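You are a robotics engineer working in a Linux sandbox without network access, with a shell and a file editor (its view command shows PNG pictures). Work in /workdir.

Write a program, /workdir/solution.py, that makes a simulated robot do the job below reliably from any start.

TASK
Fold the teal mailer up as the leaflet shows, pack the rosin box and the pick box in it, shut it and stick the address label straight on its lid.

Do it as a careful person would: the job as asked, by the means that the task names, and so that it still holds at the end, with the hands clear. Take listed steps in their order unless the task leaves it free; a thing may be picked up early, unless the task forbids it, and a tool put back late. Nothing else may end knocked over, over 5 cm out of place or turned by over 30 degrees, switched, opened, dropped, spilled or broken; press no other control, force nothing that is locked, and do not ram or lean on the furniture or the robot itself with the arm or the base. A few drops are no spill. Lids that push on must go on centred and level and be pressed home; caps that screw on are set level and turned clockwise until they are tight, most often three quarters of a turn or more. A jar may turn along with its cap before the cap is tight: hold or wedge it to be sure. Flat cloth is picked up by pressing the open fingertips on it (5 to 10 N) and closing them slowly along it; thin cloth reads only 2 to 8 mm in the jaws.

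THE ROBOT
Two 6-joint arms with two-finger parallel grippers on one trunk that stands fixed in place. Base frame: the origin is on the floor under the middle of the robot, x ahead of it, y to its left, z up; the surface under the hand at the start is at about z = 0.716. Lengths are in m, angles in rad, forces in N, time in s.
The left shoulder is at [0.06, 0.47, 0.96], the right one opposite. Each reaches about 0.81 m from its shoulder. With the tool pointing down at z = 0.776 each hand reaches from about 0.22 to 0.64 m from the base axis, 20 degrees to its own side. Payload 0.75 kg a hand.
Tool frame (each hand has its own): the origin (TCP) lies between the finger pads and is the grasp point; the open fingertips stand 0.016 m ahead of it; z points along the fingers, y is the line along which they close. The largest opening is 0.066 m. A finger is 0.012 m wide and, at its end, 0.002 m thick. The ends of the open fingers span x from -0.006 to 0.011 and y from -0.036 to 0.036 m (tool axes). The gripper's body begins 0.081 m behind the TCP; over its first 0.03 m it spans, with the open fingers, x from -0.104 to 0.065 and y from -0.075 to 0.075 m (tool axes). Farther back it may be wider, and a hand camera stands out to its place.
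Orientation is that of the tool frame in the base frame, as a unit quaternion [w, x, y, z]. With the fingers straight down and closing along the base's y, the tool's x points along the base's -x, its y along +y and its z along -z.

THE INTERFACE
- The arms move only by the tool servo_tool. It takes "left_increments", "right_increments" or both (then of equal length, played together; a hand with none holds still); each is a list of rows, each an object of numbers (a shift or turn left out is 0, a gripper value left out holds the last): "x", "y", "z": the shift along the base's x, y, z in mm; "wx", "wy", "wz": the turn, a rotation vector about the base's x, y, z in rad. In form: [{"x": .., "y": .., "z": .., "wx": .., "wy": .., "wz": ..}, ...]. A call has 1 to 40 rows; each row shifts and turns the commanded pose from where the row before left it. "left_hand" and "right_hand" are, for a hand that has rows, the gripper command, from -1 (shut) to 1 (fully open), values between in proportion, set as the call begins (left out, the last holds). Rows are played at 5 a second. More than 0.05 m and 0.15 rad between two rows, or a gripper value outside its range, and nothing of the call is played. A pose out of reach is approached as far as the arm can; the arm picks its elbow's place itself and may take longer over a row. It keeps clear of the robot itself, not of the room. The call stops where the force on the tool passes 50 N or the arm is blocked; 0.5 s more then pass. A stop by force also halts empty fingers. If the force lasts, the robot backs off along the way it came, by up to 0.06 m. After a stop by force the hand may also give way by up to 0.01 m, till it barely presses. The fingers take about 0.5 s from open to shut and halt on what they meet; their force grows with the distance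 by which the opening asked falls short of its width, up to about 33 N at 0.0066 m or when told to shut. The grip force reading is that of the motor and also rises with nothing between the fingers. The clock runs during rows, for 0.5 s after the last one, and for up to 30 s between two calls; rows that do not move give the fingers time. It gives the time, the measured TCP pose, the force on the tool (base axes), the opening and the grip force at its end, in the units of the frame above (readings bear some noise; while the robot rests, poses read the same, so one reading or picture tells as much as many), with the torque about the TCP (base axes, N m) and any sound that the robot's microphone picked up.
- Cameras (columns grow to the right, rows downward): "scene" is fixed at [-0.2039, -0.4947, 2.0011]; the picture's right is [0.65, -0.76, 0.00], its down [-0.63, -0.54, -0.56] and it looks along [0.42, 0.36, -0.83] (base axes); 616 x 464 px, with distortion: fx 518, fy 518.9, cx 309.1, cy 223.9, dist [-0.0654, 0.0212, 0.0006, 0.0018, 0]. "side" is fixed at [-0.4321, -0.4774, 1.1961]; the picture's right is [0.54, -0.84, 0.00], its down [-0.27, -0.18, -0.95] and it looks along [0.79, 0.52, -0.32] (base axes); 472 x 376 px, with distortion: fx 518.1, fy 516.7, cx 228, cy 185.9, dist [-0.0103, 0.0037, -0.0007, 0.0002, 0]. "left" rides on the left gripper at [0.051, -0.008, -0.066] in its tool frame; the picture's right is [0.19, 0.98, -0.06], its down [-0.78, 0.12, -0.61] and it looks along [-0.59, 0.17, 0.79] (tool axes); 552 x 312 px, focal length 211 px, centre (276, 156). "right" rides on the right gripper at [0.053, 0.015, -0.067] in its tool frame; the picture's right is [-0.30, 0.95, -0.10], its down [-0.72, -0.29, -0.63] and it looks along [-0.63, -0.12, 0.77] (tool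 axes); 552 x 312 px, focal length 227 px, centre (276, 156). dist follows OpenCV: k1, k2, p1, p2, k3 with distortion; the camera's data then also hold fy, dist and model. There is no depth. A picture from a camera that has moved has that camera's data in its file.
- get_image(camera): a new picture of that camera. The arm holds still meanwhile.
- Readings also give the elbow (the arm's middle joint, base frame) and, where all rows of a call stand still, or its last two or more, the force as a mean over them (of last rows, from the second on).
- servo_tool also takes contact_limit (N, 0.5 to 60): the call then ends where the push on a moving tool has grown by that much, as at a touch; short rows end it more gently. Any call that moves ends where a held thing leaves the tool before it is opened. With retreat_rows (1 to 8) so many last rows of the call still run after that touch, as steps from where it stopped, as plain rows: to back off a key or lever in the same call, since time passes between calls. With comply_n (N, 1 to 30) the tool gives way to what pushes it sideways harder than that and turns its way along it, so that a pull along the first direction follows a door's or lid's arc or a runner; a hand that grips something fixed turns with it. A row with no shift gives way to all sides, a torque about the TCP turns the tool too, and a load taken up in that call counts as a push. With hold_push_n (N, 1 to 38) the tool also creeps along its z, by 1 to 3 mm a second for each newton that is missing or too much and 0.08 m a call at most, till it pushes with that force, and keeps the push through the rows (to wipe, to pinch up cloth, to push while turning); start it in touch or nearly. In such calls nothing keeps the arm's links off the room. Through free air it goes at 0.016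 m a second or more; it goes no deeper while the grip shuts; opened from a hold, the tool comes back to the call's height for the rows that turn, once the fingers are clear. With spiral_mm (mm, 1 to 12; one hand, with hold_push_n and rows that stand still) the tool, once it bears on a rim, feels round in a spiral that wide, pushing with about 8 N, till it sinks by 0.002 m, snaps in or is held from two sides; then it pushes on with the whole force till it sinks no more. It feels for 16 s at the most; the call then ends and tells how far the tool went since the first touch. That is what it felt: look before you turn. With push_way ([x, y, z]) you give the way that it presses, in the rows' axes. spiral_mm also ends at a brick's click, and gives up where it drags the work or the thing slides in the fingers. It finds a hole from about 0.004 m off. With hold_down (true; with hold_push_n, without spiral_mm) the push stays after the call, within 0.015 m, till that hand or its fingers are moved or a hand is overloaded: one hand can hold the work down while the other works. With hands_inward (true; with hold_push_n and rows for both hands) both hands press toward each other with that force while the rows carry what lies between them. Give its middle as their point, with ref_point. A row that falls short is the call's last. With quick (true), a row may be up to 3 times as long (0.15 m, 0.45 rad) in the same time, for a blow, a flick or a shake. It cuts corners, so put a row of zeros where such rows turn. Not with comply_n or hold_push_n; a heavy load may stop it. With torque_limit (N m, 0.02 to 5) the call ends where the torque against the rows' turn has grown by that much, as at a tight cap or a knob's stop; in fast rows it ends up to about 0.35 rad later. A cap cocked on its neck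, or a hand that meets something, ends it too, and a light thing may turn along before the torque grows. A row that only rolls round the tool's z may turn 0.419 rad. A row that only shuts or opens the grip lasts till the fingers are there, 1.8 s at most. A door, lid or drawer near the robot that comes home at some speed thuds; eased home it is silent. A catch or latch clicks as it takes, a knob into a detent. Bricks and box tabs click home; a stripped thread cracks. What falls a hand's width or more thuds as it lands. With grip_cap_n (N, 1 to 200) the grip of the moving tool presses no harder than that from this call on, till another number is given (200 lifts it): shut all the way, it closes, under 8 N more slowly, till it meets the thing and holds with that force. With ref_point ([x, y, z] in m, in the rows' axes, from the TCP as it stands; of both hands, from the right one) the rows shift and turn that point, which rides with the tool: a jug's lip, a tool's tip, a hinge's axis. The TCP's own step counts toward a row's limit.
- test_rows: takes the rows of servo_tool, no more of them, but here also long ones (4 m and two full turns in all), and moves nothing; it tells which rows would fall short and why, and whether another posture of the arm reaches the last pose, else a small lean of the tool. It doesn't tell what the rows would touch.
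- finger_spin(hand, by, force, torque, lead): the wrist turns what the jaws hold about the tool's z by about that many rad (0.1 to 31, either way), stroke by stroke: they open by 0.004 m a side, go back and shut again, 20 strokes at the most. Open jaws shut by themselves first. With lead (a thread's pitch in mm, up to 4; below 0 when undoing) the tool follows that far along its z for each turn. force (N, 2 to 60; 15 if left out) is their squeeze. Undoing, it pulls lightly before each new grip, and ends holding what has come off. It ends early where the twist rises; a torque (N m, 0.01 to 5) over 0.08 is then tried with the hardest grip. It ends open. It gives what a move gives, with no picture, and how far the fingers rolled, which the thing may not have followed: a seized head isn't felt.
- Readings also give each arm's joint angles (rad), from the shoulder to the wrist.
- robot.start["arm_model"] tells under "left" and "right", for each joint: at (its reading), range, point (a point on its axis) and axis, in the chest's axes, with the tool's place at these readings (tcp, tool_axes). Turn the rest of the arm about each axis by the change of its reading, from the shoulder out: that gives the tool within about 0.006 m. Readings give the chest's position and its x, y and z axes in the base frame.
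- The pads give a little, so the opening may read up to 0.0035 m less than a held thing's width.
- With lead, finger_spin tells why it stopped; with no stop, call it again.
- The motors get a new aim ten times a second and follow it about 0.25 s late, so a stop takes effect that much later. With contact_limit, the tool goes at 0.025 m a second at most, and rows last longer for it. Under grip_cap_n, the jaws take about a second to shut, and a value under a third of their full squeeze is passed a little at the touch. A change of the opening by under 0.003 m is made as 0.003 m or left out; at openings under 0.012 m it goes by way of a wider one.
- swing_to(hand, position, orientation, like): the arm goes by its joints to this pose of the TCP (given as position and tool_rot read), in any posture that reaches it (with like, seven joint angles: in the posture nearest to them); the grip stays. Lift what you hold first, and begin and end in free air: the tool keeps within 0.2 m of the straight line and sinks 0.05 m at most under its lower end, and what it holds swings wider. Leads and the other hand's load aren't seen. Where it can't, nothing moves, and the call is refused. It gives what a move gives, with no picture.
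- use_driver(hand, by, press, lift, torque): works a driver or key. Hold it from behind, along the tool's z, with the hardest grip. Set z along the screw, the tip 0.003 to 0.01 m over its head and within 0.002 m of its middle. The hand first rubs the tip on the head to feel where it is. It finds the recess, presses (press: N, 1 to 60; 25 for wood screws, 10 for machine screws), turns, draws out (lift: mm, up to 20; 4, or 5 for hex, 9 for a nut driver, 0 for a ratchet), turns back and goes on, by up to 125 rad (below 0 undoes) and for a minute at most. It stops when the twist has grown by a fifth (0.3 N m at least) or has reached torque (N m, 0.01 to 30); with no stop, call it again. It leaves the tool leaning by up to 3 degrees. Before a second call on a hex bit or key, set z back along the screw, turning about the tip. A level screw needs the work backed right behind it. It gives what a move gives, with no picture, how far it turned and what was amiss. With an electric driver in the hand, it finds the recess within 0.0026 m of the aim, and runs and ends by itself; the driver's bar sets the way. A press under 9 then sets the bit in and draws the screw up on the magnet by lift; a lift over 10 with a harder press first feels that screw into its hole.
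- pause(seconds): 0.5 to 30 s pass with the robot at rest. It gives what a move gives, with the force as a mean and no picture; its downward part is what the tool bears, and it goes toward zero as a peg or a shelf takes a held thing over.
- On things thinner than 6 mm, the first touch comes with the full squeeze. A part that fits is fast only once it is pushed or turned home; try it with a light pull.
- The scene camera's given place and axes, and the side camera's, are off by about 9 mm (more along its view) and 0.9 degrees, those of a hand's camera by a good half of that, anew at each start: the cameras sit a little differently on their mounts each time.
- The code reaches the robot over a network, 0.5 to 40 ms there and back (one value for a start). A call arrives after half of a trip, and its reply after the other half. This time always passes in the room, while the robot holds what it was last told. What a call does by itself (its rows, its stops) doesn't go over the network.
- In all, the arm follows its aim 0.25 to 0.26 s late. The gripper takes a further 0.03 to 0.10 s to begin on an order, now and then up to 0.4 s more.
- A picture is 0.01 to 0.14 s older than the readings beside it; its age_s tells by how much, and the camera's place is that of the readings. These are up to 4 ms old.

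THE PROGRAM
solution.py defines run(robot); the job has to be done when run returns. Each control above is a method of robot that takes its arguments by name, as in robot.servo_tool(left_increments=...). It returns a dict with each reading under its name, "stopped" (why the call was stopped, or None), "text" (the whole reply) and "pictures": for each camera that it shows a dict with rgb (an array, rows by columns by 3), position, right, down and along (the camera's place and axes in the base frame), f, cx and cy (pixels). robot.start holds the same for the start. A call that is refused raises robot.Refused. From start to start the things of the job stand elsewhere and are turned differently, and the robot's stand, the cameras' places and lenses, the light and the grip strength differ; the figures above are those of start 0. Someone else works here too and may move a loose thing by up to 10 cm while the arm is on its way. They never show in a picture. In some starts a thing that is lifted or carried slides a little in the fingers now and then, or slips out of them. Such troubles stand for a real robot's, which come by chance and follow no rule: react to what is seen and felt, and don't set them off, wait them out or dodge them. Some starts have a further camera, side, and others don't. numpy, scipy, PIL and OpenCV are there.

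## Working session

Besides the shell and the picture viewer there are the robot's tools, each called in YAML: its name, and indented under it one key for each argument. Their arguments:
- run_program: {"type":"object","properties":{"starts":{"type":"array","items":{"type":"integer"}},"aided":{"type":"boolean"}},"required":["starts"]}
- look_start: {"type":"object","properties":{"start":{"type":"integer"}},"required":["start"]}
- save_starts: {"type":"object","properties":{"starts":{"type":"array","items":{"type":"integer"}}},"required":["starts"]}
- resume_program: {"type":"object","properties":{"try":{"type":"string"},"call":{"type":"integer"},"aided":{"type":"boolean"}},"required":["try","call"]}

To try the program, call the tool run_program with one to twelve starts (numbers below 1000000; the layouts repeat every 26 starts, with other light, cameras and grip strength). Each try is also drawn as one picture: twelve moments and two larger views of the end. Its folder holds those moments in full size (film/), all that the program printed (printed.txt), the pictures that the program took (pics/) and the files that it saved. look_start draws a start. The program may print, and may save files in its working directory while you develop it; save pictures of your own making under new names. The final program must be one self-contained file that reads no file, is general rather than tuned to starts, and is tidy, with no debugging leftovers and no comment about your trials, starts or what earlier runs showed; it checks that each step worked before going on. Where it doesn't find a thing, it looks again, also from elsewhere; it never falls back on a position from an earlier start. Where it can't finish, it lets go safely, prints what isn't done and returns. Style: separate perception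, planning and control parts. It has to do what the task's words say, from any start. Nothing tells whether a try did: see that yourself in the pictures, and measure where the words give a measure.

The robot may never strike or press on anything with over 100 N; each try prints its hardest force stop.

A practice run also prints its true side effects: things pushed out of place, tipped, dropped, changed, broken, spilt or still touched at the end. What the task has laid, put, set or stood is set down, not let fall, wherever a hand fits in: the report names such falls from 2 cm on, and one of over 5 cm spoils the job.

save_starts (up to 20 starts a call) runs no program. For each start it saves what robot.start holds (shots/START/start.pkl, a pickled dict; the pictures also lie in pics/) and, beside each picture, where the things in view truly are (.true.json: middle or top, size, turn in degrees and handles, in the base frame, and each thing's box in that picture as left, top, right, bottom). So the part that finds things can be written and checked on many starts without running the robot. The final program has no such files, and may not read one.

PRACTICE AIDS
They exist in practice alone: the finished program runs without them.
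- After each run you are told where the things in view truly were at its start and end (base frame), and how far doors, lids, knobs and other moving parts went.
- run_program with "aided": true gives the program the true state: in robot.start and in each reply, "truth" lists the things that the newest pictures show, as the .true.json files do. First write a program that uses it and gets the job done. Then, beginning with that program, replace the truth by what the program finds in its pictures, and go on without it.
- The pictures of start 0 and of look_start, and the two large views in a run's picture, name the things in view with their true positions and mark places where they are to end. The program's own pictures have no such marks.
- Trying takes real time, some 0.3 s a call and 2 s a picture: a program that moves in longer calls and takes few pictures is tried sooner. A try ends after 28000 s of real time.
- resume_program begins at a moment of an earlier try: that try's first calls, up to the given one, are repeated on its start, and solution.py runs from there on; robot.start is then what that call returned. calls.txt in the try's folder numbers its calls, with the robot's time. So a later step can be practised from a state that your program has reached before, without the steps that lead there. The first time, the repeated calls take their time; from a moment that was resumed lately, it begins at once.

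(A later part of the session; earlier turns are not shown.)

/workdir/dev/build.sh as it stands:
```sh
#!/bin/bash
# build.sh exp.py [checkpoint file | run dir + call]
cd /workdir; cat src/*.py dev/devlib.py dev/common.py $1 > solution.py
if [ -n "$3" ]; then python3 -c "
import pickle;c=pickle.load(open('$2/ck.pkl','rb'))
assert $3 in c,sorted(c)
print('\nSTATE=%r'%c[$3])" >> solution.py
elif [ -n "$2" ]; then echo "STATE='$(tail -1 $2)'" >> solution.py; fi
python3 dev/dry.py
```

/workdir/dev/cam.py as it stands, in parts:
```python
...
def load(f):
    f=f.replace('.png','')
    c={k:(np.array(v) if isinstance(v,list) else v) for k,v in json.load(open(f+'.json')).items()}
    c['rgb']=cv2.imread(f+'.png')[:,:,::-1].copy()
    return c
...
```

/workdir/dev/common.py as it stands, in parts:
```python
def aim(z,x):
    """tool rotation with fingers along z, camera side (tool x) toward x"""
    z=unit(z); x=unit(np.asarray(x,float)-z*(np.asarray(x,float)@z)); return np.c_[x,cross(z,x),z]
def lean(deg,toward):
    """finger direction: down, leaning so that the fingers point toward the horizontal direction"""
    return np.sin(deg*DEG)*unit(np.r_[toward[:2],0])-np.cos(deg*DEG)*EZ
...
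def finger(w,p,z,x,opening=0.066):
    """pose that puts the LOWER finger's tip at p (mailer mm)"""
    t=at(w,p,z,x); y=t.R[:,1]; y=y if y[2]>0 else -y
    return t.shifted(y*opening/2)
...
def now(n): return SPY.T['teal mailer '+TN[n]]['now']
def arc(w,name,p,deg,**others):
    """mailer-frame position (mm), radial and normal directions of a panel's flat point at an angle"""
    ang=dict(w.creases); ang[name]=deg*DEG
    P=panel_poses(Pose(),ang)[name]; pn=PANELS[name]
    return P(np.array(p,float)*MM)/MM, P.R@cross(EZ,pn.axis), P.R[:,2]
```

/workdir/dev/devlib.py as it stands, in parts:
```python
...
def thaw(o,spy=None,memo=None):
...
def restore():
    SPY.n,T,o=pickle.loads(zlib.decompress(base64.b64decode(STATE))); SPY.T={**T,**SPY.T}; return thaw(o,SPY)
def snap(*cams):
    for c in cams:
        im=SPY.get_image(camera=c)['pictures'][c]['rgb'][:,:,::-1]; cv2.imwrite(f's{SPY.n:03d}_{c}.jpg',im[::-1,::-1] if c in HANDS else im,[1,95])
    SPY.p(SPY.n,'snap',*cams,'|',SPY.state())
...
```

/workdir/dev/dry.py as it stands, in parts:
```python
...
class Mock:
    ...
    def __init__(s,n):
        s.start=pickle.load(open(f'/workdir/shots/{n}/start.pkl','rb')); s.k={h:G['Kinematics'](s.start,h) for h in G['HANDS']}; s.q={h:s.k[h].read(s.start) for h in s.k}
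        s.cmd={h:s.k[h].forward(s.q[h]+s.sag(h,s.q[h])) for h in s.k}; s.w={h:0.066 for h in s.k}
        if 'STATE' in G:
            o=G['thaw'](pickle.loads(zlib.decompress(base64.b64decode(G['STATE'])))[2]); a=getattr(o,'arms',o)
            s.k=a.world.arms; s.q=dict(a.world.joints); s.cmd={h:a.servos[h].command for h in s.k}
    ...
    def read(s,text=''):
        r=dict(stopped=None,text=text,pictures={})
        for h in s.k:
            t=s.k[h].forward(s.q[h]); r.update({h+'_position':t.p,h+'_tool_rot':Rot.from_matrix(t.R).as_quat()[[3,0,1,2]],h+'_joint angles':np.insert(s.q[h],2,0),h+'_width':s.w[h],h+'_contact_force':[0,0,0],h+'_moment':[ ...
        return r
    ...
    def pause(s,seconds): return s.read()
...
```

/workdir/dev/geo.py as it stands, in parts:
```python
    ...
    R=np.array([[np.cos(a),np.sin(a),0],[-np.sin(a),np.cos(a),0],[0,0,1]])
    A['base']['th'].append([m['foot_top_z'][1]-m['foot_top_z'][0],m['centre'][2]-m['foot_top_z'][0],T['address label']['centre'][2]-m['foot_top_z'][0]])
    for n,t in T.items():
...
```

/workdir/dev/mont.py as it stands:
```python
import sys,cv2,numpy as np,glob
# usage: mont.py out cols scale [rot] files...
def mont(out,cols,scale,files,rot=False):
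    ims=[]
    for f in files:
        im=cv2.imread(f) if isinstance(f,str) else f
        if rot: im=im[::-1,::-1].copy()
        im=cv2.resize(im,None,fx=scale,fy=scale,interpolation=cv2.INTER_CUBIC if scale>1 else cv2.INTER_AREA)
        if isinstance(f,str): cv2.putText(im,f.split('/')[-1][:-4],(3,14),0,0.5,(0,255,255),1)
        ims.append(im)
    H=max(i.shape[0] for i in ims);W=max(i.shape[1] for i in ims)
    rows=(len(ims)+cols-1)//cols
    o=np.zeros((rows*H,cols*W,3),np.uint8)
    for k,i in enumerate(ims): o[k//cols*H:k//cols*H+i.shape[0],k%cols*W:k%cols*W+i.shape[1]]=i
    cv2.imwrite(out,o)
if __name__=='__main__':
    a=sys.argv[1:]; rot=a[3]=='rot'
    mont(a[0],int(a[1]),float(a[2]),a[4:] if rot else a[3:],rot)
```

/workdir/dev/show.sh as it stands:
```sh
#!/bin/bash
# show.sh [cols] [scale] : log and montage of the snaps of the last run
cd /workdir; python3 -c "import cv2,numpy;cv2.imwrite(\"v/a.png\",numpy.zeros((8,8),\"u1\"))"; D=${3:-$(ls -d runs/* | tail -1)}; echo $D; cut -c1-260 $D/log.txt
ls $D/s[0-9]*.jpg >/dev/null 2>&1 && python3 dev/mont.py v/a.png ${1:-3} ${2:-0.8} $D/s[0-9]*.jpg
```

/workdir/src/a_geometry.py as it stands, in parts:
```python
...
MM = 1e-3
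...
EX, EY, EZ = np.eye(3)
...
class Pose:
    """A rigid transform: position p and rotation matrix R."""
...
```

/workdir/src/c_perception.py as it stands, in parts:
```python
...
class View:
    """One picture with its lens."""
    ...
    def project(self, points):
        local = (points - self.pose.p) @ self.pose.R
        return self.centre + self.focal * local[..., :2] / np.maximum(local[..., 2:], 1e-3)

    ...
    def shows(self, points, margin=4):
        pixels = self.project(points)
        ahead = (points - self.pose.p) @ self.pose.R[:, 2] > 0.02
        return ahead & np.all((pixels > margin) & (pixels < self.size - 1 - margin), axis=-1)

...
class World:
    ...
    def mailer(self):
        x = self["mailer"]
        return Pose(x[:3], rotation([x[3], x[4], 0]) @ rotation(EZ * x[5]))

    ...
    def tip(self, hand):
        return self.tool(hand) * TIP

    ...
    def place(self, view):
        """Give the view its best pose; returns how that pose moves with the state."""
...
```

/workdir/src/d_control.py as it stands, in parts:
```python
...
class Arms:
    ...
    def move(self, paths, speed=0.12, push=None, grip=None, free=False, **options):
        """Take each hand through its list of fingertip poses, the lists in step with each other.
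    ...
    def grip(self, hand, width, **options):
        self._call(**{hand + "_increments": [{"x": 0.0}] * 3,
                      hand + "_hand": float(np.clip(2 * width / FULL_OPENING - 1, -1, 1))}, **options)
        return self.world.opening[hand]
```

resume_program:
  try: "runs/014_start13"
  call: 53
  aided: true

```text
start 13: the program ran to its end; ended at 147 s after 20 calls; force stops 0; side effects: kit mailer back is still touched; picture: runs/015_start13/film.png
truly, at the start (base frame, m): teal mailer middle [0.331, 0.014, 0.727], turned -101.0 degrees; rosin box middle [0.228, 0.272, 0.736], turned -67.0 degrees; teal mailer inside top [0.335, 0.013, 0.729], turned -101.0 degrees; pick box middle [0.398, 0.339, 0.735], turned 32.0 degrees; address label middle [0.462, -0.254, 0.801], turned -101.0 degrees; teal mailer right outer wall middle [0.308, -0.109, 0.727], turned to -0.0 degrees (shut 90.0, open 0.0); teal mailer right wall top middle [0.301, -0.143, 0.727], turned to 0.0 degrees (shut 90.0, open 0.0); teal mailer right back ear middle [0.393, -0.113, 0.727], turned to 0.0 degrees (shut 90.0, open 0.0); teal mailer right inner wall middle [0.295, -0.177, 0.727], turned to 0.0 degrees (shut 90.0, open 0.0); teal mailer right front ear middle [0.227, -0.082, 0.727], turned to -0.0 degrees (shut 90.0, open 0.0); teal mailer back wall middle [0.415, -0.002, 0.727], turned to -0.0 degrees (shut 90.0, open 0.0); teal mailer right lid wing middle [0.478, -0.12, 0.727], turned to 0.0 degrees (shut 90.0, open 0.0); teal mailer front wall middle [0.247, 0.03, 0.727], turned to 0.0 degrees (shut 90.0, open 0.0); teal mailer lid middle [0.497, -0.017, 0.727], turned to -0.0 degrees (shut 90.0, open 0.0); label feeder middle [0.502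, -0.262, 0.763], turned -101.0 degrees; teal mailer left inner wall middle [0.366, 0.205, 0.727], turned to 0.0 degrees (shut 90.0, open 0.0)
truly, at the end (base frame, m): teal mailer middle [0.33, 0.017, 0.727], turned -101.0 degrees; rosin box middle [0.228, 0.272, 0.736], turned -67.0 degrees; teal mailer inside top [0.334, 0.017, 0.729], turned -101.0 degrees; pick box middle [0.398, 0.339, 0.735], turned 32.0 degrees; address label middle [0.462, -0.254, 0.801], turned -101.0 degrees; teal mailer back wall middle [0.414, 0.001, 0.727], turned to -0.0 degrees (shut 90.0, open 0.0); teal mailer left back ear middle [0.435, 0.113, 0.727], turned to 0.0 degrees (shut 90.0, open 0.0); teal mailer right back ear middle [0.393, -0.098, 0.748], turned to 61.7 degrees (shut 90.0, open 0.0); teal mailer left lid wing middle [0.517, 0.088, 0.727], turned to 0.0 degrees (shut 90.0, open 0.0); teal mailer lid middle [0.496, -0.015, 0.727], turned to 0.0 degrees (shut 90.0, open 0.0); teal mailer left outer wall middle [0.354, 0.14, 0.727], turned to 0.0 degrees (shut 90.0, open 0.0); teal mailer right lid wing middle [0.476, -0.119, 0.727], turned to 0.1 degrees (shut 90.0, open 0.0); teal mailer left wall top middle [0.361, 0.174, 0.727], turned to -0.0 degrees (shut 90.0, open 0.0); teal mailer right outer wall middle [0.306, -0.105, 0.727], turned to 0.0 degrees (shut 90.0, open 0.0); teal mailer right wall top middle [0.299, -0.139, 0.727], turned to -0.0 degrees (shut 90.0, open 0.0); teal mailer left inner wall middle [0.368, 0.208, 0.727], turned to 0.0 degrees (shut 90.0, open 0.0)
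truly, parts that move: teal mailer right outer wall turns from 90 (shut) to 0 (open) degrees: -0 at the start, -0 to -0 on the way, 0 at the end; teal mailer right wall top turns from 90 (shut) to 0 (open) degrees: 0 at the start, 0 to 0 on the way, -0 at the end; teal mailer right back ear turns from 90 (shut) to 0 (open) degrees: 0 at the start, 0 to 124 on the way, 61.7 at the end; teal mailer right inner wall turns from 90 (shut) to 0 (open) degrees: 0 at the start, 0 to 0 on the way, -0 at the end; teal mailer right front ear turns from 90 (shut) to 0 (open) degrees: -0 at the start, -0 to -0 on the way, 0 at the end; teal mailer back wall turns from 90 (shut) to 0 (open) degrees: -0 at the start, -0 to -0 on the way, -0 at the end; teal mailer right lid wing turns from 90 (shut) to 0 (open) degrees: 0 at the start, 0 to 0.1 on the way, 0.1 at the end; teal mailer front wall turns from 90 (shut) to 0 (open) degrees: 0 at the start, 0 to 0 on the way, 0 at the end
```

```bash
cd /workdir && dev/show.sh 3 0.9
```

```text
runs/015_start13
54 R [153.4 91.1 118.4] e[0.5 1.1 -0.6] F[-4 3 -3] w66.0 | RBE=12 M331,16,727/-101
55 R [132.1 81 78.1] e[-0.8 1 -0.8] F[3 -2 2] w66.0 |
56 see right 163 0.95 est [333.9  15.5 727. ] -101.2 dtip [-0.   1.5  0.5] RBE=13
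57 L [-49.3 85.3 8.1] e[0.7 0.3 0.1] F[-3 -6 1] w0.0 |
58 L [-50.1 84.5 1.7] e[-0.1 -0.5 0.2] F[2 4 15] w0.0 | M331,17,727/-101
59 R [91.8 79.9 44.4] e[0.9 -0.2 -0.3] F[2 0 -4] w66.0 | RBE=43 M330,17,727/-101
60 R [120.7 80.4 85.4] e[-0.2 0.3 0.7] F[-4 4 -2] w66.0 | RBE=18
61 R [78.6 80.7 54.2] e[1.3 0.6 0.2] F[4 -3 1] w66.0 | RBE=64
62 R [107.4 80 94.7] e[0.1 -0.1 0.7] F[-4 3 -3] w66.0 | RBE=29
63 R [65.6 80.8 56.9] e[1.1 0.7 0.1] F[5 -3 2] w66.0 | RBE=83
64 R [95 80.5 97.1] e[0.5 0.4 0.3] F[-4 2 -3] w66.0 | RBE=40
65 R [52.5 81.4 54.9] e[1.1 1.3 -0.1] F[5 -3 2] w66.0 | RBE=103
66 R [81.3 80 95.1] e[-0.1 -0.1 0.1] F[-3 3 -3] w66.0 | RBE=50
67 R [40.6 81.4 49] e[0.9 1.3 0.1] F[5 -3 2] w66.0 | RBE=124
68 R [69.6 80.5 89.2] e[-0.1 0.4 0.3] F[-5 3 -2] w66.0 | RBE=62
69 pause []
71 snap scene right | RBE=62 M330,17,727/-101
72 pause []
73 snap scene | RBE=62 M330,17,727/-101
```

```bash
cd /workdir && cat > dev/e8.py <<'E'
def main(robot):
    a=restore(); w=a.world
    h='right'; x=-EY; n='right back ear'; R=w.mailer.R
    z=lean(35,-EX)
    def bend(top,wait=0,f=0):
        d0=now(n)
        p0=arc(w,n,(155,80,-12),d0)[0]; p1=arc(w,n,(128,80,-10),d0)[0]
        a.move({h:[finger(w,p0,z,x),finger(w,p1,z,x)]+[finger(w,arc(w,n,(128,80,-1.5),d)[0],z,x) for d in np.linspace(d0,top,6)[1:]]},speed=.15)
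        p=arc(w,n,(128,80,-1.5),top)[0]
        if f: a.move({h:finger(w,p,z,x)},push={h:-EZ*f})
        if wait: robot.pause(seconds=wait)
        a.move({h:[finger(w,p+(15,0,35),z,x),finger(w,(100,80,70),z,x)]},speed=.15)
    bend(130); bend(130,20); bend(150); bend(165); bend(178,0,3)
    snap('scene')
    z=lean(10,-EX); d0=now(n)
    for low in(70,50,30):
        d0=now(n)
        a.move({h:[finger(w,arc(w,n,(155,80,14),d0)[0],z,x),finger(w,arc(w,n,(130,80,12),d0)[0],z,x),finger(w,arc(w,n,(130,80,3),low)[0],z,x)]})
        a.move({h:finger(w,arc(w,n,(160,80,20),low)[0],z,x)})
E
dev/build.sh dev/e8.py runs/015_start13 73
```

```text
dry ok
```

resume_program:
  try: "runs/015_start13"
  call: 73
  aided: true

```text
start 13: the program ran to its end; ended at 199 s after 19 calls; force stops 0; side effects: kit mailer back is still touched; picture: runs/016_start13/film.png
truly, at the start (base frame, m): teal mailer middle [0.331, 0.014, 0.727], turned -101.0 degrees; rosin box middle [0.228, 0.272, 0.736], turned -67.0 degrees; teal mailer inside top [0.335, 0.013, 0.729], turned -101.0 degrees; pick box middle [0.398, 0.339, 0.735], turned 32.0 degrees; address label middle [0.462, -0.254, 0.801], turned -101.0 degrees; teal mailer right outer wall middle [0.308, -0.109, 0.727], turned to -0.0 degrees (shut 90.0, open 0.0); teal mailer right wall top middle [0.301, -0.143, 0.727], turned to 0.0 degrees (shut 90.0, open 0.0); teal mailer right back ear middle [0.393, -0.113, 0.727], turned to 0.0 degrees (shut 90.0, open 0.0); teal mailer right inner wall middle [0.295, -0.177, 0.727], turned to 0.0 degrees (shut 90.0, open 0.0); teal mailer right front ear middle [0.227, -0.082, 0.727], turned to -0.0 degrees (shut 90.0, open 0.0); teal mailer back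 wall middle [0.415, -0.002, 0.727], turned to -0.0 degrees (shut 90.0, open 0.0); teal mailer right lid wing middle [0.478, -0.12, 0.727], turned to 0.0 degrees (shut 90.0, open 0.0); teal mailer front wall middle [0.247, 0.03, 0.727], turned to 0.0 degrees (shut 90.0, open 0.0); teal mailer lid middle [0.497, -0.017, 0.727], turned to -0.0 degrees (shut 90.0, open 0.0); label feeder middle [0.502, -0.262, 0.763], turned -101.0 degrees; teal mailer left inner wall middle [0.366, 0.205, 0.727], turned to 0.0 degrees (shut 90.0, open 0.0)
truly, at the end (base frame, m): teal mailer middle [0.33, 0.018, 0.727], turned -101.0 degrees; rosin box middle [0.228, 0.272, 0.736], turned -67.0 degrees; teal mailer inside top [0.334, 0.017, 0.729], turned -101.0 degrees; pick box middle [0.398, 0.339, 0.735], turned 32.0 degrees; address label middle [0.462, -0.254, 0.801], turned -101.0 degrees; teal mailer right back ear middle [0.393, -0.097, 0.748], turned to 63.4 degrees (shut 90.0, open 0.0); teal mailer back wall middle [0.414, 0.001, 0.727], turned to -0.0 degrees (shut 90.0, open 0.0); teal mailer left back ear middle [0.435, 0.113, 0.727], turned to 0.0 degrees (shut 90.0, open 0.0); teal mailer left lid wing middle [0.517, 0.088, 0.727], turned to 0.0 degrees (shut 90.0, open 0.0); teal mailer lid middle [0.496, -0.015, 0.727], turned to 0.0 degrees (shut 90.0, open 0.0); teal mailer left outer wall middle [0.354, 0.14, 0.727], turned to 0.0 degrees (shut 90.0, open 0.0); teal mailer right lid wing middle [0.476, -0.118, 0.727], turned to 0.1 degrees (shut 90.0, open 0.0); teal mailer right outer wall middle [0.306, -0.105, 0.727], turned to 0.0 degrees (shut 90.0, open 0.0); teal mailer right wall top middle [0.299, -0.139, 0.727], turned to -0.0 degrees (shut 90.0,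 open 0.0); teal mailer left wall top middle [0.361, 0.175, 0.727], turned to -0.0 degrees (shut 90.0, open 0.0); teal mailer right inner wall middle [0.293, -0.173, 0.727], turned to -0.0 degrees (shut 90.0, open 0.0)
truly, parts that move: teal mailer right outer wall turns from 90 (shut) to 0 (open) degrees: -0 at the start, -0 to -0 on the way, 0 at the end; teal mailer right wall top turns from 90 (shut) to 0 (open) degrees: 0 at the start, 0 to 0 on the way, -0 at the end; teal mailer right back ear turns from 90 (shut) to 0 (open) degrees: 0 at the start, 0 to 172 on the way, 63.4 at the end; teal mailer right inner wall turns from 90 (shut) to 0 (open) degrees: 0 at the start, 0 to 0 on the way, -0 at the end; teal mailer right front ear turns from 90 (shut) to 0 (open) degrees: -0 at the start, -0 to -0 on the way, 0 at the end; teal mailer back wall turns from 90 (shut) to 0 (open) degrees: -0 at the start, -0 to -0 on the way, -0 at the end; teal mailer right lid wing turns from 90 (shut) to 0 (open) degrees: 0 at the start, 0 to 0.1 on the way, 0.1 at the end; teal mailer front wall turns from 90 (shut) to 0 (open) degrees: 0 at the start, 0 to 0 on the way, 0 at the end
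```

```bash
cd /workdir && dev/show.sh 3 0.9
```

```text
runs/016_start13
74 R [40.1 80.9 49.5] e[0.4 0.8 0.6] F[5 -3 2] w66.0 | RBE=124 M330,17,727/-101
75 R [72.3 79.3 91] e[-0.6 -0.7 2.1] F[-4 4 -3] w66.0 | RBE=65 M330,18,727/-101
76 R [40.4 81.2 50.1] e[0.7 1.1 1.2] F[4 -3 3] w66.0 | RBE=123
77 pause []
78 R [72.2 80.6 90.4] e[-0.7 0.6 1.5] F[-4 3 -2] w66.0 | RBE=73
79 R [30 81 40.8] e[-0.8 0.9 1.7] F[5 -3 3] w66.0 | RBE=145
80 R [71.2 79.5 89.9] e[-1.8 -0.5 1] F[-5 3 -3] w66.0 | RBE=78
81 R [25.2 81.2 31] e[-1.4 1.2 0.9] F[5 -2 2] w66.0 | RBE=163
82 R [71.6 79.4 89.7] e[-1.4 -0.6 0.7] F[-4 3 -3] w66.0 | RBE=84
83 R [23.9 81.3 25.5] e[-1.2 1.3 3.9] F[8 -4 7] w66.0 | RBE=172
84 R [23.9 81.2 25.5] e[-1.1 1.2 3.8] F[2 1 7] w65.3 |
85 R [73 80.6 89.9] e[0.1 0.6 1] F[-4 3 -3] w66.0 | RBE=95
86 snap scene | RBE=95 M330,18,727/-101
87 R [67.5 80.3 46.4] e[-0.9 0.1 2.1] F[-5 3 -2] w66.0 | RBE=66
88 R [62.7 81.6 79.3] e[0 1.3 1.1] F[1 0 -2] w66.0 | RBE=75
89 R [79.5 80.6 41.1] e[-1.5 0.4 2.9] F[-7 4 -0] w66.0 | RBE=49
90 R [88.7 82.1 72.9] e[1.5 1.9 0.7] F[-4 3 -3] w66.0 | RBE=75
91 R [88.8 80.8 31] e[-1.8 0.7 2.7] F[-5 3 -3] w66.0 | RBE=31
92 R [108 81.5 59] e[-0.2 1.3 1.1] F[-5 3 -3] w66.0 | RBE=63
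```

```bash
cd /workdir
cat > dev/e9.py <<'E'
def main(robot):
    a=restore(); w=a.world
    L=Pose([0.36,0.12,0.97],aim(lean(50,-EY),-EY*0+EZ*-1))
    for i,x in enumerate((-EX,EY,-EY)):
        a.move({'left':Pose([0.36,0.10,1.05],aim(lean(115,-EY),EZ)),'right':Pose([0.36,-0.13,0.93],aim(-EZ,-EX))},free=True)
        a.move({'right':Pose([0.36,-0.13,0.93],aim(-EZ,x))},free=True); snap('left')
    for h,s in(('right',-1),):
        a.move({h:Pose([0.36,-0.13,0.93],aim(-EZ,-EX))},free=True)
        a.move({h:Pose([0.30,-0.13,0.90],aim(-EZ,EY))},free=True); snap(h)
        a.move({h:Pose([0.26,-0.13,0.80],aim(lean(50,EY),EZ))},free=True) if 0 else None
        a.move({h:Pose([0.30,-0.13,0.90],aim(-EZ,-EX))},free=True)
        a.move({h:Pose([0.27,-0.13,0.80],aim(lean(55,EY),EZ))},free=True); snap(h)
        a.move({h:Pose([0.30,-0.13,0.90],aim(-EZ,-EY))},free=True); snap(h)
    p=np.array(a.reading['right_position'])
    for X in(0.10,0.15,0.18,0.21,0.24,0.26,0.28):
        rows=[dict(x=(X-p[0])*1e3,y=80.)]+[dict(z=-6.)]*33
        r=robot.robot.test_rows(right_increments=rows); SPY.p(X,p[2],r['text'][:230])
E
dev/build.sh dev/e9.py runs/007_start13/ck_cal.txt
```

```text
Traceback (most recent call last):
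  File "/workdir/solution.py", line 844, in run
    try: main(SPY)
         ~~~~^^^^^
  File "/workdir/solution.py", line 908, in main
    r=robot.robot.test_rows(right_increments=rows); SPY.p(X,p[2],r['text'][:230])
      ^^^^^^^^^^^^^^^^^^^^^
AttributeError: 'Mock' object has no attribute 'test_rows'
```

resume_program:
  try: "runs/007_start13"
  call: 37
  aided: true

```text
start 13: the program ran to its end; ended at 101 s after 24 calls; force stops 0; side effects: none; picture: runs/017_start13/film.png
truly, at the start (base frame, m): teal mailer middle [0.331, 0.014, 0.727], turned -101.0 degrees; rosin box middle [0.228, 0.272, 0.736], turned -67.0 degrees; teal mailer inside top [0.335, 0.013, 0.729], turned -101.0 degrees; pick box middle [0.398, 0.339, 0.735], turned 32.0 degrees; address label middle [0.462, -0.254, 0.801], turned -101.0 degrees; teal mailer right outer wall middle [0.308, -0.109, 0.727], turned to -0.0 degrees (shut 90.0, open 0.0); teal mailer right wall top middle [0.301, -0.143, 0.727], turned to 0.0 degrees (shut 90.0, open 0.0); teal mailer right back ear middle [0.393, -0.113, 0.727], turned to 0.0 degrees (shut 90.0, open 0.0); teal mailer right inner wall middle [0.295, -0.177, 0.727], turned to 0.0 degrees (shut 90.0, open 0.0); teal mailer right front ear middle [0.227, -0.082, 0.727], turned to -0.0 degrees (shut 90.0, open 0.0); teal mailer back wall middle [0.415, -0.002, 0.727], turned to -0.0 degrees (shut 90.0, open 0.0); teal mailer right lid wing middle [0.478, -0.12, 0.727], turned to 0.0 degrees (shut 90.0, open 0.0); teal mailer front wall middle [0.247, 0.03, 0.727], turned to 0.0 degrees (shut 90.0, open 0.0); teal mailer lid middle [0.497, -0.017, 0.727], turned to -0.0 degrees (shut 90.0, open 0.0); label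 feeder middle [0.502, -0.262, 0.763], turned -101.0 degrees; teal mailer left inner wall middle [0.366, 0.205, 0.727], turned to 0.0 degrees (shut 90.0, open 0.0)
truly, at the end (base frame, m): teal mailer middle [0.331, 0.014, 0.727], turned -101.0 degrees; rosin box middle [0.228, 0.272, 0.736], turned -67.0 degrees; teal mailer inside top [0.335, 0.013, 0.729], turned -101.0 degrees; pick box middle [0.398, 0.339, 0.735], turned 32.0 degrees; address label middle [0.462, -0.254, 0.801], turned -101.0 degrees; teal mailer right wall top middle [0.301, -0.143, 0.727], turned to 0.0 degrees (shut 90.0, open 0.0); teal mailer right outer wall middle [0.308, -0.109, 0.727], turned to -0.0 degrees (shut 90.0, open 0.0); teal mailer right inner wall middle [0.295, -0.177, 0.727], turned to 0.0 degrees (shut 90.0, open 0.0); teal mailer right front ear middle [0.227, -0.082, 0.727], turned to -0.0 degrees (shut 90.0, open 0.0); teal mailer right back ear middle [0.393, -0.113, 0.727], turned to 0.0 degrees (shut 90.0, open 0.0); teal mailer front wall middle [0.247, 0.03, 0.727], turned to 0.0 degrees (shut 90.0, open 0.0); teal mailer back wall middle [0.415, -0.002, 0.727], turned to -0.0 degrees (shut 90.0, open 0.0); teal mailer right lid wing middle [0.478, -0.12, 0.727], turned to 0.0 degrees (shut 90.0, open 0.0); label feeder middle [0.502, -0.262, 0.763], turned -101.0 degrees; teal mailer lid middle [0.497, -0.017, 0.727], turned to -0.0 degrees (shut 90.0, open 0.0); teal mailer left outer wall middle [0.354, 0.137, 0.727], turned to -0.0 degrees (shut 90.0, open 0.0)
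truly, parts that move: teal mailer right outer wall turns from 90 (shut) to 0 (open) degrees: -0 at the start, -0 to -0 on the way, -0 at the end; teal mailer right wall top turns from 90 (shut) to 0 (open) degrees: 0 at the start, 0 to 0 on the way, 0 at the end; teal mailer right back ear turns from 90 (shut) to 0 (open) degrees: 0 at the start, 0 to 0 on the way, 0 at the end; teal mailer right inner wall turns from 90 (shut) to 0 (open) degrees: 0 at the start, 0 to 0 on the way, 0 at the end; teal mailer right front ear turns from 90 (shut) to 0 (open) degrees: -0 at the start, -0 to -0 on the way, -0 at the end; teal mailer back wall turns from 90 (shut) to 0 (open) degrees: -0 at the start, -0 to -0 on the way, -0 at the end; teal mailer right lid wing turns from 90 (shut) to 0 (open) degrees: 0 at the start, 0 to 0 on the way, 0 at the end; teal mailer front wall turns from 90 (shut) to 0 (open) degrees: 0 at the start, 0 to 0 on the way, 0 at the end
```

```bash
cd /workdir && dev/show.sh 3 1.0
```

```text
runs/017_start13
38 L [-88.5 9.9 321.8] e[0.4 0.5 -1.3] F[1 1 2] w66.0 R [137.3 53.2 203] e[0.2 0.5 -0] F[5 -3 -1] w66.0 | M331,14,727/-101
39 R [137.6 53.7 203] e[0.6 0.9 -0.1] F[-5 4 0] w66.0 |
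40 snap left |  M331,14,727/-101
41 L [-88.7 9.2 324] e[0.1 -0.2 1] F[2 5 -3] w66.0 R [137.1 52 203.3] e[0.1 -0.8 0.2] F[-5 3 0] w66.0 |
42 R [138.2 52.3 202.8] e[1.2 -0.5 -0.3] F[-1 1 -1] w66.0 |
43 snap left |  M331,14,727/-101
44 L [-89 9.5 323.2] e[-0.2 0.1 0.1] F[-1 -3 -1] w66.0 R [138.7 53.2 203] e[1.7 0.5 -0.1] F[3 -2 0] w66.0 |
45 R [135.4 52.4 201.9] e[-1.6 -0.4 -1.2] F[-4 2 1] w66.0 |
46 snap left |  M331,14,727/-101
47 R [140.2 52.2 203.8] e[3.2 -0.5 0.7] F[-3 2 -1] w66.0 |
48 R [149.6 -5.1 172.4] e[1.3 1.1 -0.7] F[-5 3 -1] w66.0 |
49 snap right |  M331,14,727/-101
50 R [148.1 -6.4 172.7] e[-0.2 -0.3 -0.4] F[0 -1 0] w66.0 |
51 R [152 -35.4 74] e[-2 0.2 0.9] F[-1 1 2] w66.0 |
52 snap right |  M331,14,727/-101
53 R [148.5 -6.7 172.4] e[0.1 -0.5 -0.6] F[-5 2 -1] w66.0 |
54 snap right |  M331,14,727/-101
0.1 0.9173 right hand would fall short: row 15, 16, 17, 18, 19, 20, 21, 22, 23, 24, 25, 26, 27, 28, 29, 30, 31, 32, 33, 34 (row 15: the arm would meet the robot's body; short by 0.005 m and 0.0 rad; no clear posture reaches the last pose fro
0.15 0.9173 right hand would fall short: row 15, 16, 17, 18, 19, 20, 21, 22, 23, 24, 25, 26, 27, 28, 29, 30, 31, 32, 33, 34 (row 15: the arm would meet the robot's body; short by 0.005 m and 0.0 rad; no clear posture reaches the last pose fro
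0.18 0.9173 right hand would fall short: row 15, 16, 17, 18, 19, 20, 21, 22, 23, 24, 25, 26, 27, 28, 29, 30, 31, 32, 33, 34 (row 15: the arm would meet the robot's body; short by 0.005 m and 0.0 rad; no clear posture reaches the last pose fro
0.21 0.9173 right hand would fall short: row 15, 16, 17, 18, 19, 20, 21, 22, 23, 24, 25, 26, 27, 28, 29, 30, 31, 32, 33, 34 (row 15: the arm would meet the robot's body; short by 0.005 m and 0.0 rad; no clear posture reaches the last pose fro
0.24 0.9173 right hand would fall short: row 30, 31, 32, 33, 34 (row 30: the arm would meet the robot's body; short by 0.008 m and 0.0 rad; no clear posture reaches the last pose from here; it does with the tool turned by [-0.017, 0.262, 0.0]
0.26 0.9173 every row is in reach
0.28 0.9173 every row is in reach
```

View /workdir/v/a.png

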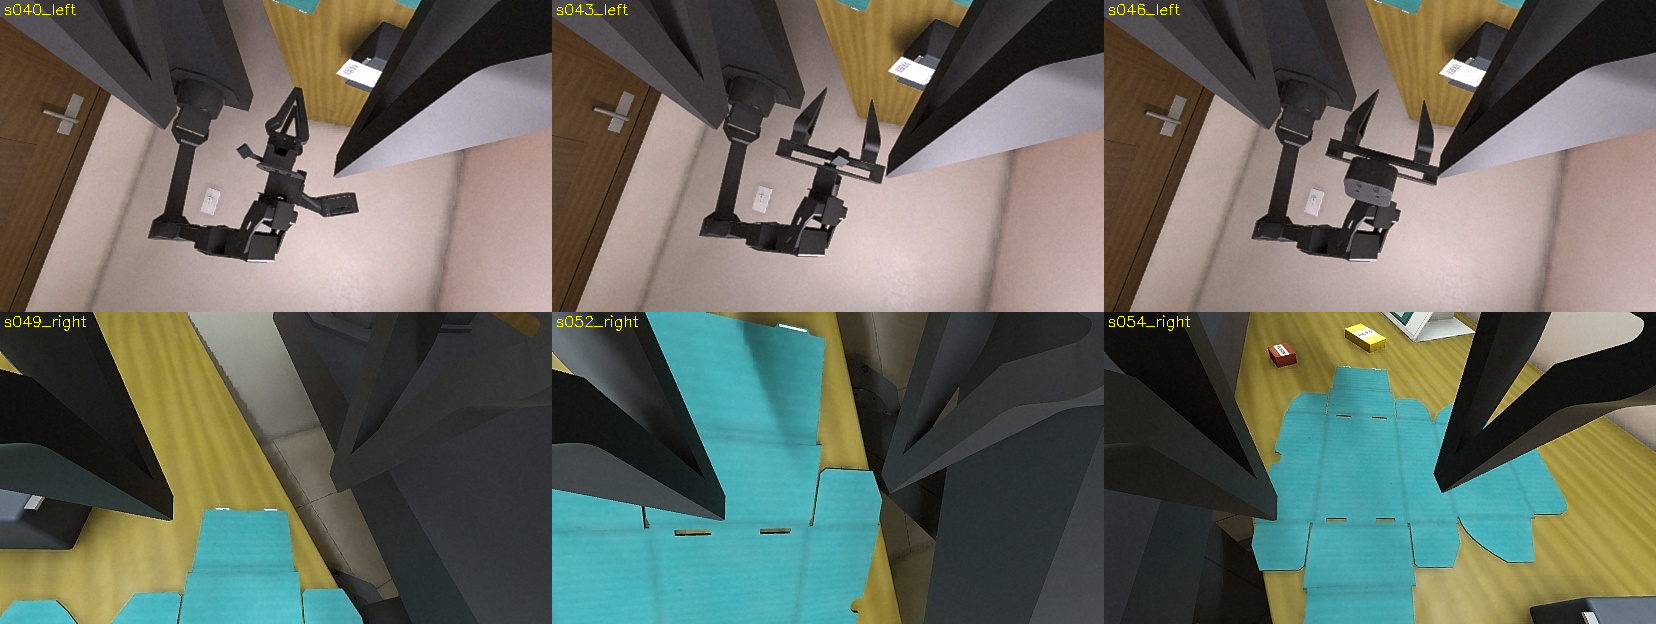

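```bash
cd /workdir && cat > dev/lib.py <<'E'
import glob,pickle,sys,json,os
src=''.join(open(f).read() for f in sorted(glob.glob('/workdir/src/*.py')))+open('/workdir/dev/devlib.py').read()
exec(compile(src,'all','exec'),globals())
E
cat > dev/an6.py <<'E'
from lib import *
P=pickle.load(open('runs/017_start13/pics.pkl','rb')); out=[]
for p,ax,off in zip(P[:3],(0,1,1),(0,0,-60)):
    w=thaw(pickle.loads(p['world'])); v=View('left',p['data']); w.place(v); T=w.tip('right')
    u,z=np.meshgrid(np.arange(-125,100,.5),np.arange(-290,10,.5)); g=np.zeros(u.shape+(3,)); g[...,ax]=u; g[...,2]=z; g[...,1-ax]=off
    px=v.project(T(g*MM)).astype('f4'); im=cv2.remap(p['data']['rgb'][:,:,::-1],px[...,0],px[...,1],cv2.INTER_CUBIC); im=(255*(im/255.)**.6).astype('u1')
    for k in range(-120,100,20): im[::4,(k+125)*2]=(0,0,255); cv2.putText(im,str(k),((k+125)*2-10,10),0,.33,(255,0,0))
    for k in range(-280,10,20): im[(k+290)*2,::4]=(0,0,255); cv2.putText(im,str(k),(0,(k+290)*2),0,.33,(255,0,0))
    out.append(im)
cv2.imwrite('v/a.png',np.hstack(out))
E
PYTHONPATH=dev python3 dev/an6.py; python3 -c "
import pickle;s=pickle.load(open('shots/13/start.pkl','rb'));print(s['arm_model']['right']);print([k for k in s])"; MUJOCO_GL=osmesa python3 -c "import mujoco" 2>&1 | tail -1
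```

```text
{'at': [0.91735, 0.35291, 0.0, 1.29591, 0.00087, 1.50744, 0.91543], 'range': [[-3.05433, 3.05433], [-1.81514, 1.22173], [0.0, 0.0], [0.03491, 3.10669], [-3.05433, 3.05433], [-1.8326, 2.19911], [-3.05433, 3.05433]], 'point': [[0.06, -0.47, -0.048], [0.06, -0.47, 0.0], [0.06, -0.47, 0.0], [0.157, -0.3433, 0.2609], [0.2782, -0.185, 0.2453], [0.3388, -0.1058, 0.2375], [0.3378, -0.107, 0.1328]], 'axis': [[0.0, 0.0, 1.0], [-0.794, 0.6079, 0.0], [0.0, 0.0, 0.0], [-0.794, 0.6079, 0.0], [0.606, 0.7916, -0.0779], [-0.794, 0.6079, 0.0008], [-0.0096, -0.0112, -0.9999]], 'slides': [False, False, False, False, False, False, False], 'tcp': [0.337, -0.108, 0.0378], 'tool_axes': [[-1.0, -0.001, 0.0088], [-0.0011, 0.9999, -0.0111], [-0.0088, -0.0112, -0.9999]]}
['stopped', 'text', 't', 'left_position', 'left_tool_rot', 'left_contact_force', 'left_moment', 'left_width', 'left_finger_force', 'left_joint angles', 'left_elbow', 'right_position', 'right_tool_rot', 'right_contact_force', 'right_moment', 'right_width', 'right_finger_force', 'right_joint angles', 'right_elbow', 'chest position', 'chest axes', 'pictures', 'arm_model']
AttributeError: 'NoneType' object has no attribute 'glGetError'Traceback (most recent call last):
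  File "/workdir/dev/an6.py", line 1, in <module>
    from lib import *
  File "/workdir/dev/lib.py", line 3, in <module>
    exec(compile(src,'all','exec'),globals())
    ~~~~^^^^^^^^^^^^^^^^^^^^^^^^^^^^^^^^^^^^^
  File "all", line 6, in <module>
ModuleNotFoundError: No module named 'cv2'
```

View /workdir/v/a.png

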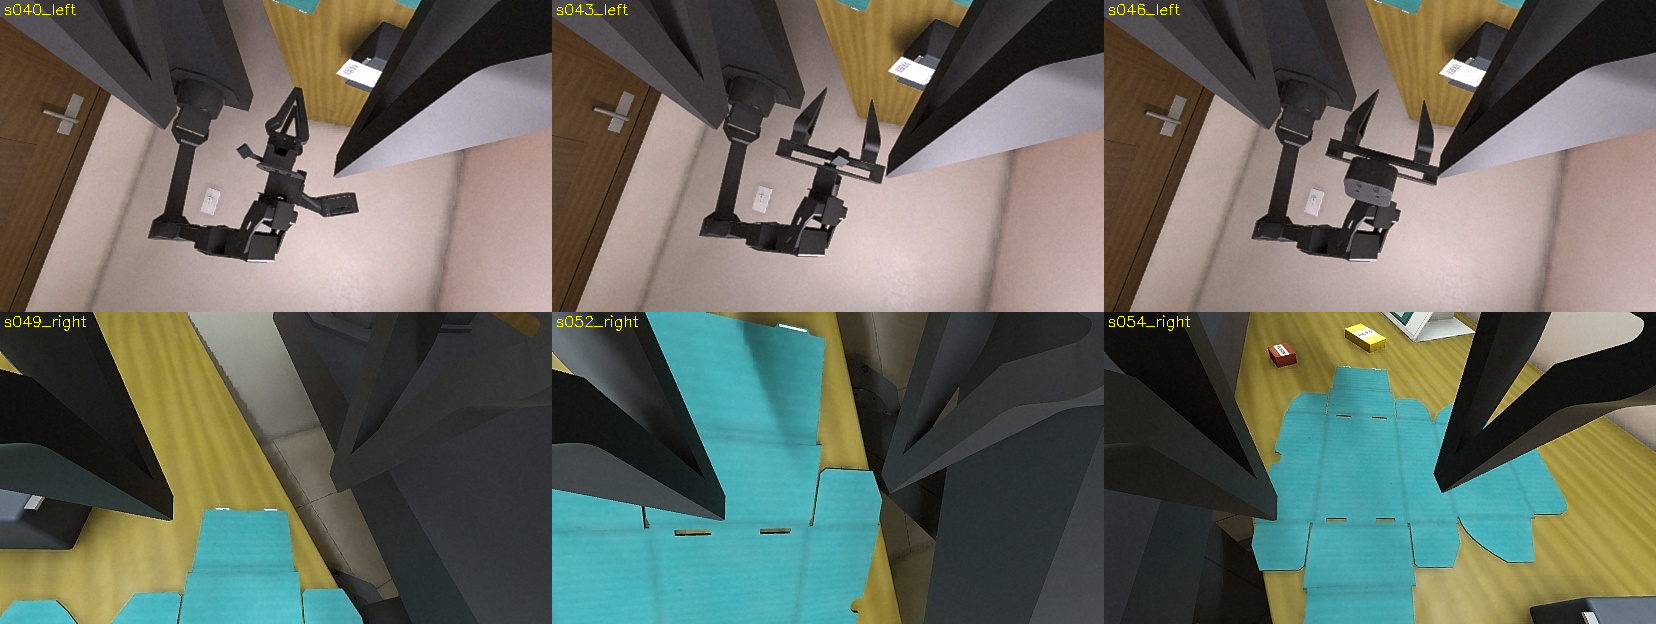

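```bash
cd /workdir && python3 dev/an6.py
```

```text
(no output)
```

View /workdir/v/a.png

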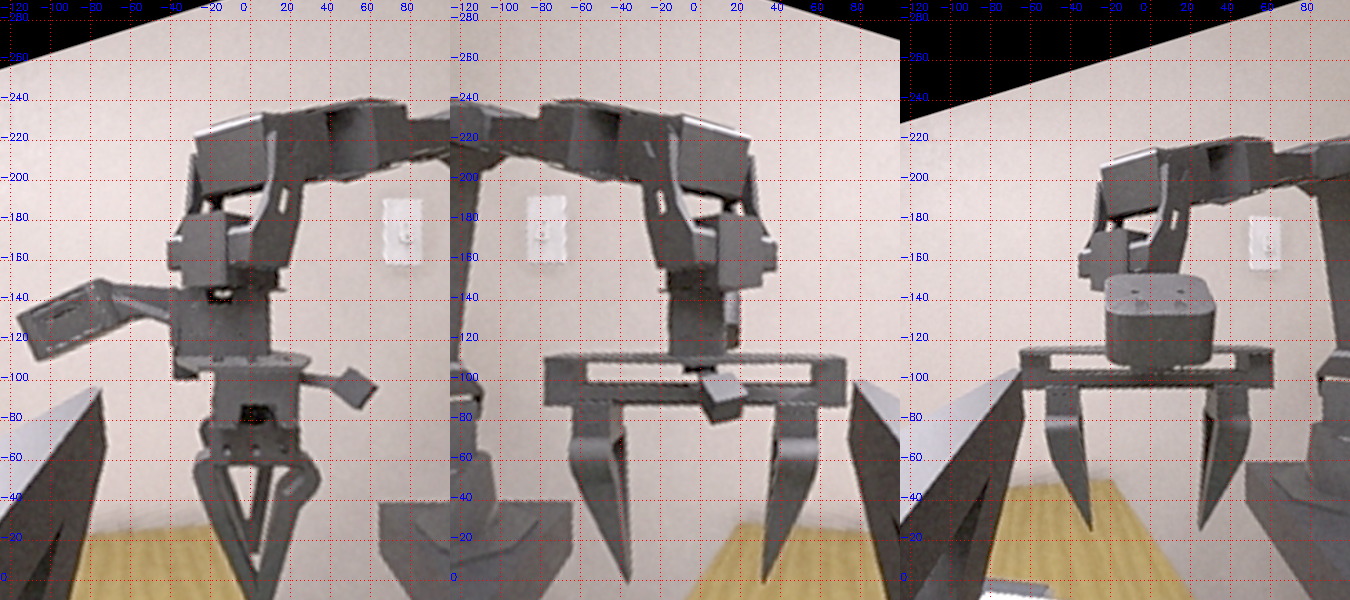

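```bash
cd /workdir
cat > dev/an7.py <<'E'
from lib import *
out=[]
for n in range(26):
    s=pickle.load(open(f'shots/{n}/start.pkl','rb')); T={}
    for f in glob.glob(f'shots/{n}/pics/*.true.json'):
        for t in json.load(open(f))['things']: T[t['name']]=t
    zt=[t['foot_top_z'][0] for t in T.values() if 'foot_top_z' in t and 'label' not in t['name']][0]
    c=.005; Y,X=np.meshgrid(np.arange(.6,-.65,-c),np.arange(.95,0.05,-c)); g=np.stack([X,Y,X*0+zt],-1); im=np.zeros(g.shape,'f4')
    for cam,d in s['pictures'].items():
        v=View(cam,d); px=v.project(g).astype('f4'); r=cv2.remap(v.rgb,px[...,0],px[...,1],1)*v.shows(g)[...,None]
        m=(im.max(-1)<70)&(r.max(-1)>im.max(-1)); im[m]=r[m]
    im=np.ascontiguousarray(im[:,:,::-1]).astype('u1')
    for x in(.2,.7): im[int((.95-x)/c),::3]=255
    im[::3,int(.6/c)]=255; cv2.putText(im,str(n),(2,14),0,.5,(0,0,255),2); out.append(im)
    print(n,[k for k in T if not k.startswith('teal') and k not in('rosin box','pick box','address label','label feeder')],end=' ')
out+=[out[0]*0]*4
cv2.imwrite('v/a.png',np.vstack([np.hstack(out[i:i+6]) for i in range(0,30,6)]))
E
python3 dev/an7.py
```

```text
0 [] 1 [] 2 [] 3 [] 4 [] 5 [] 6 [] 7 [] 8 [] 9 [] 10 [] 11 [] 12 ['mailer leaflet'] 13 [] 14 [] 15 [] 16 [] 17 [] 18 ['mailer leaflet'] 19 [] 20 [] 21 [] 22 ['mailer leaflet'] 23 [] 24 [] 25 [] 
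```

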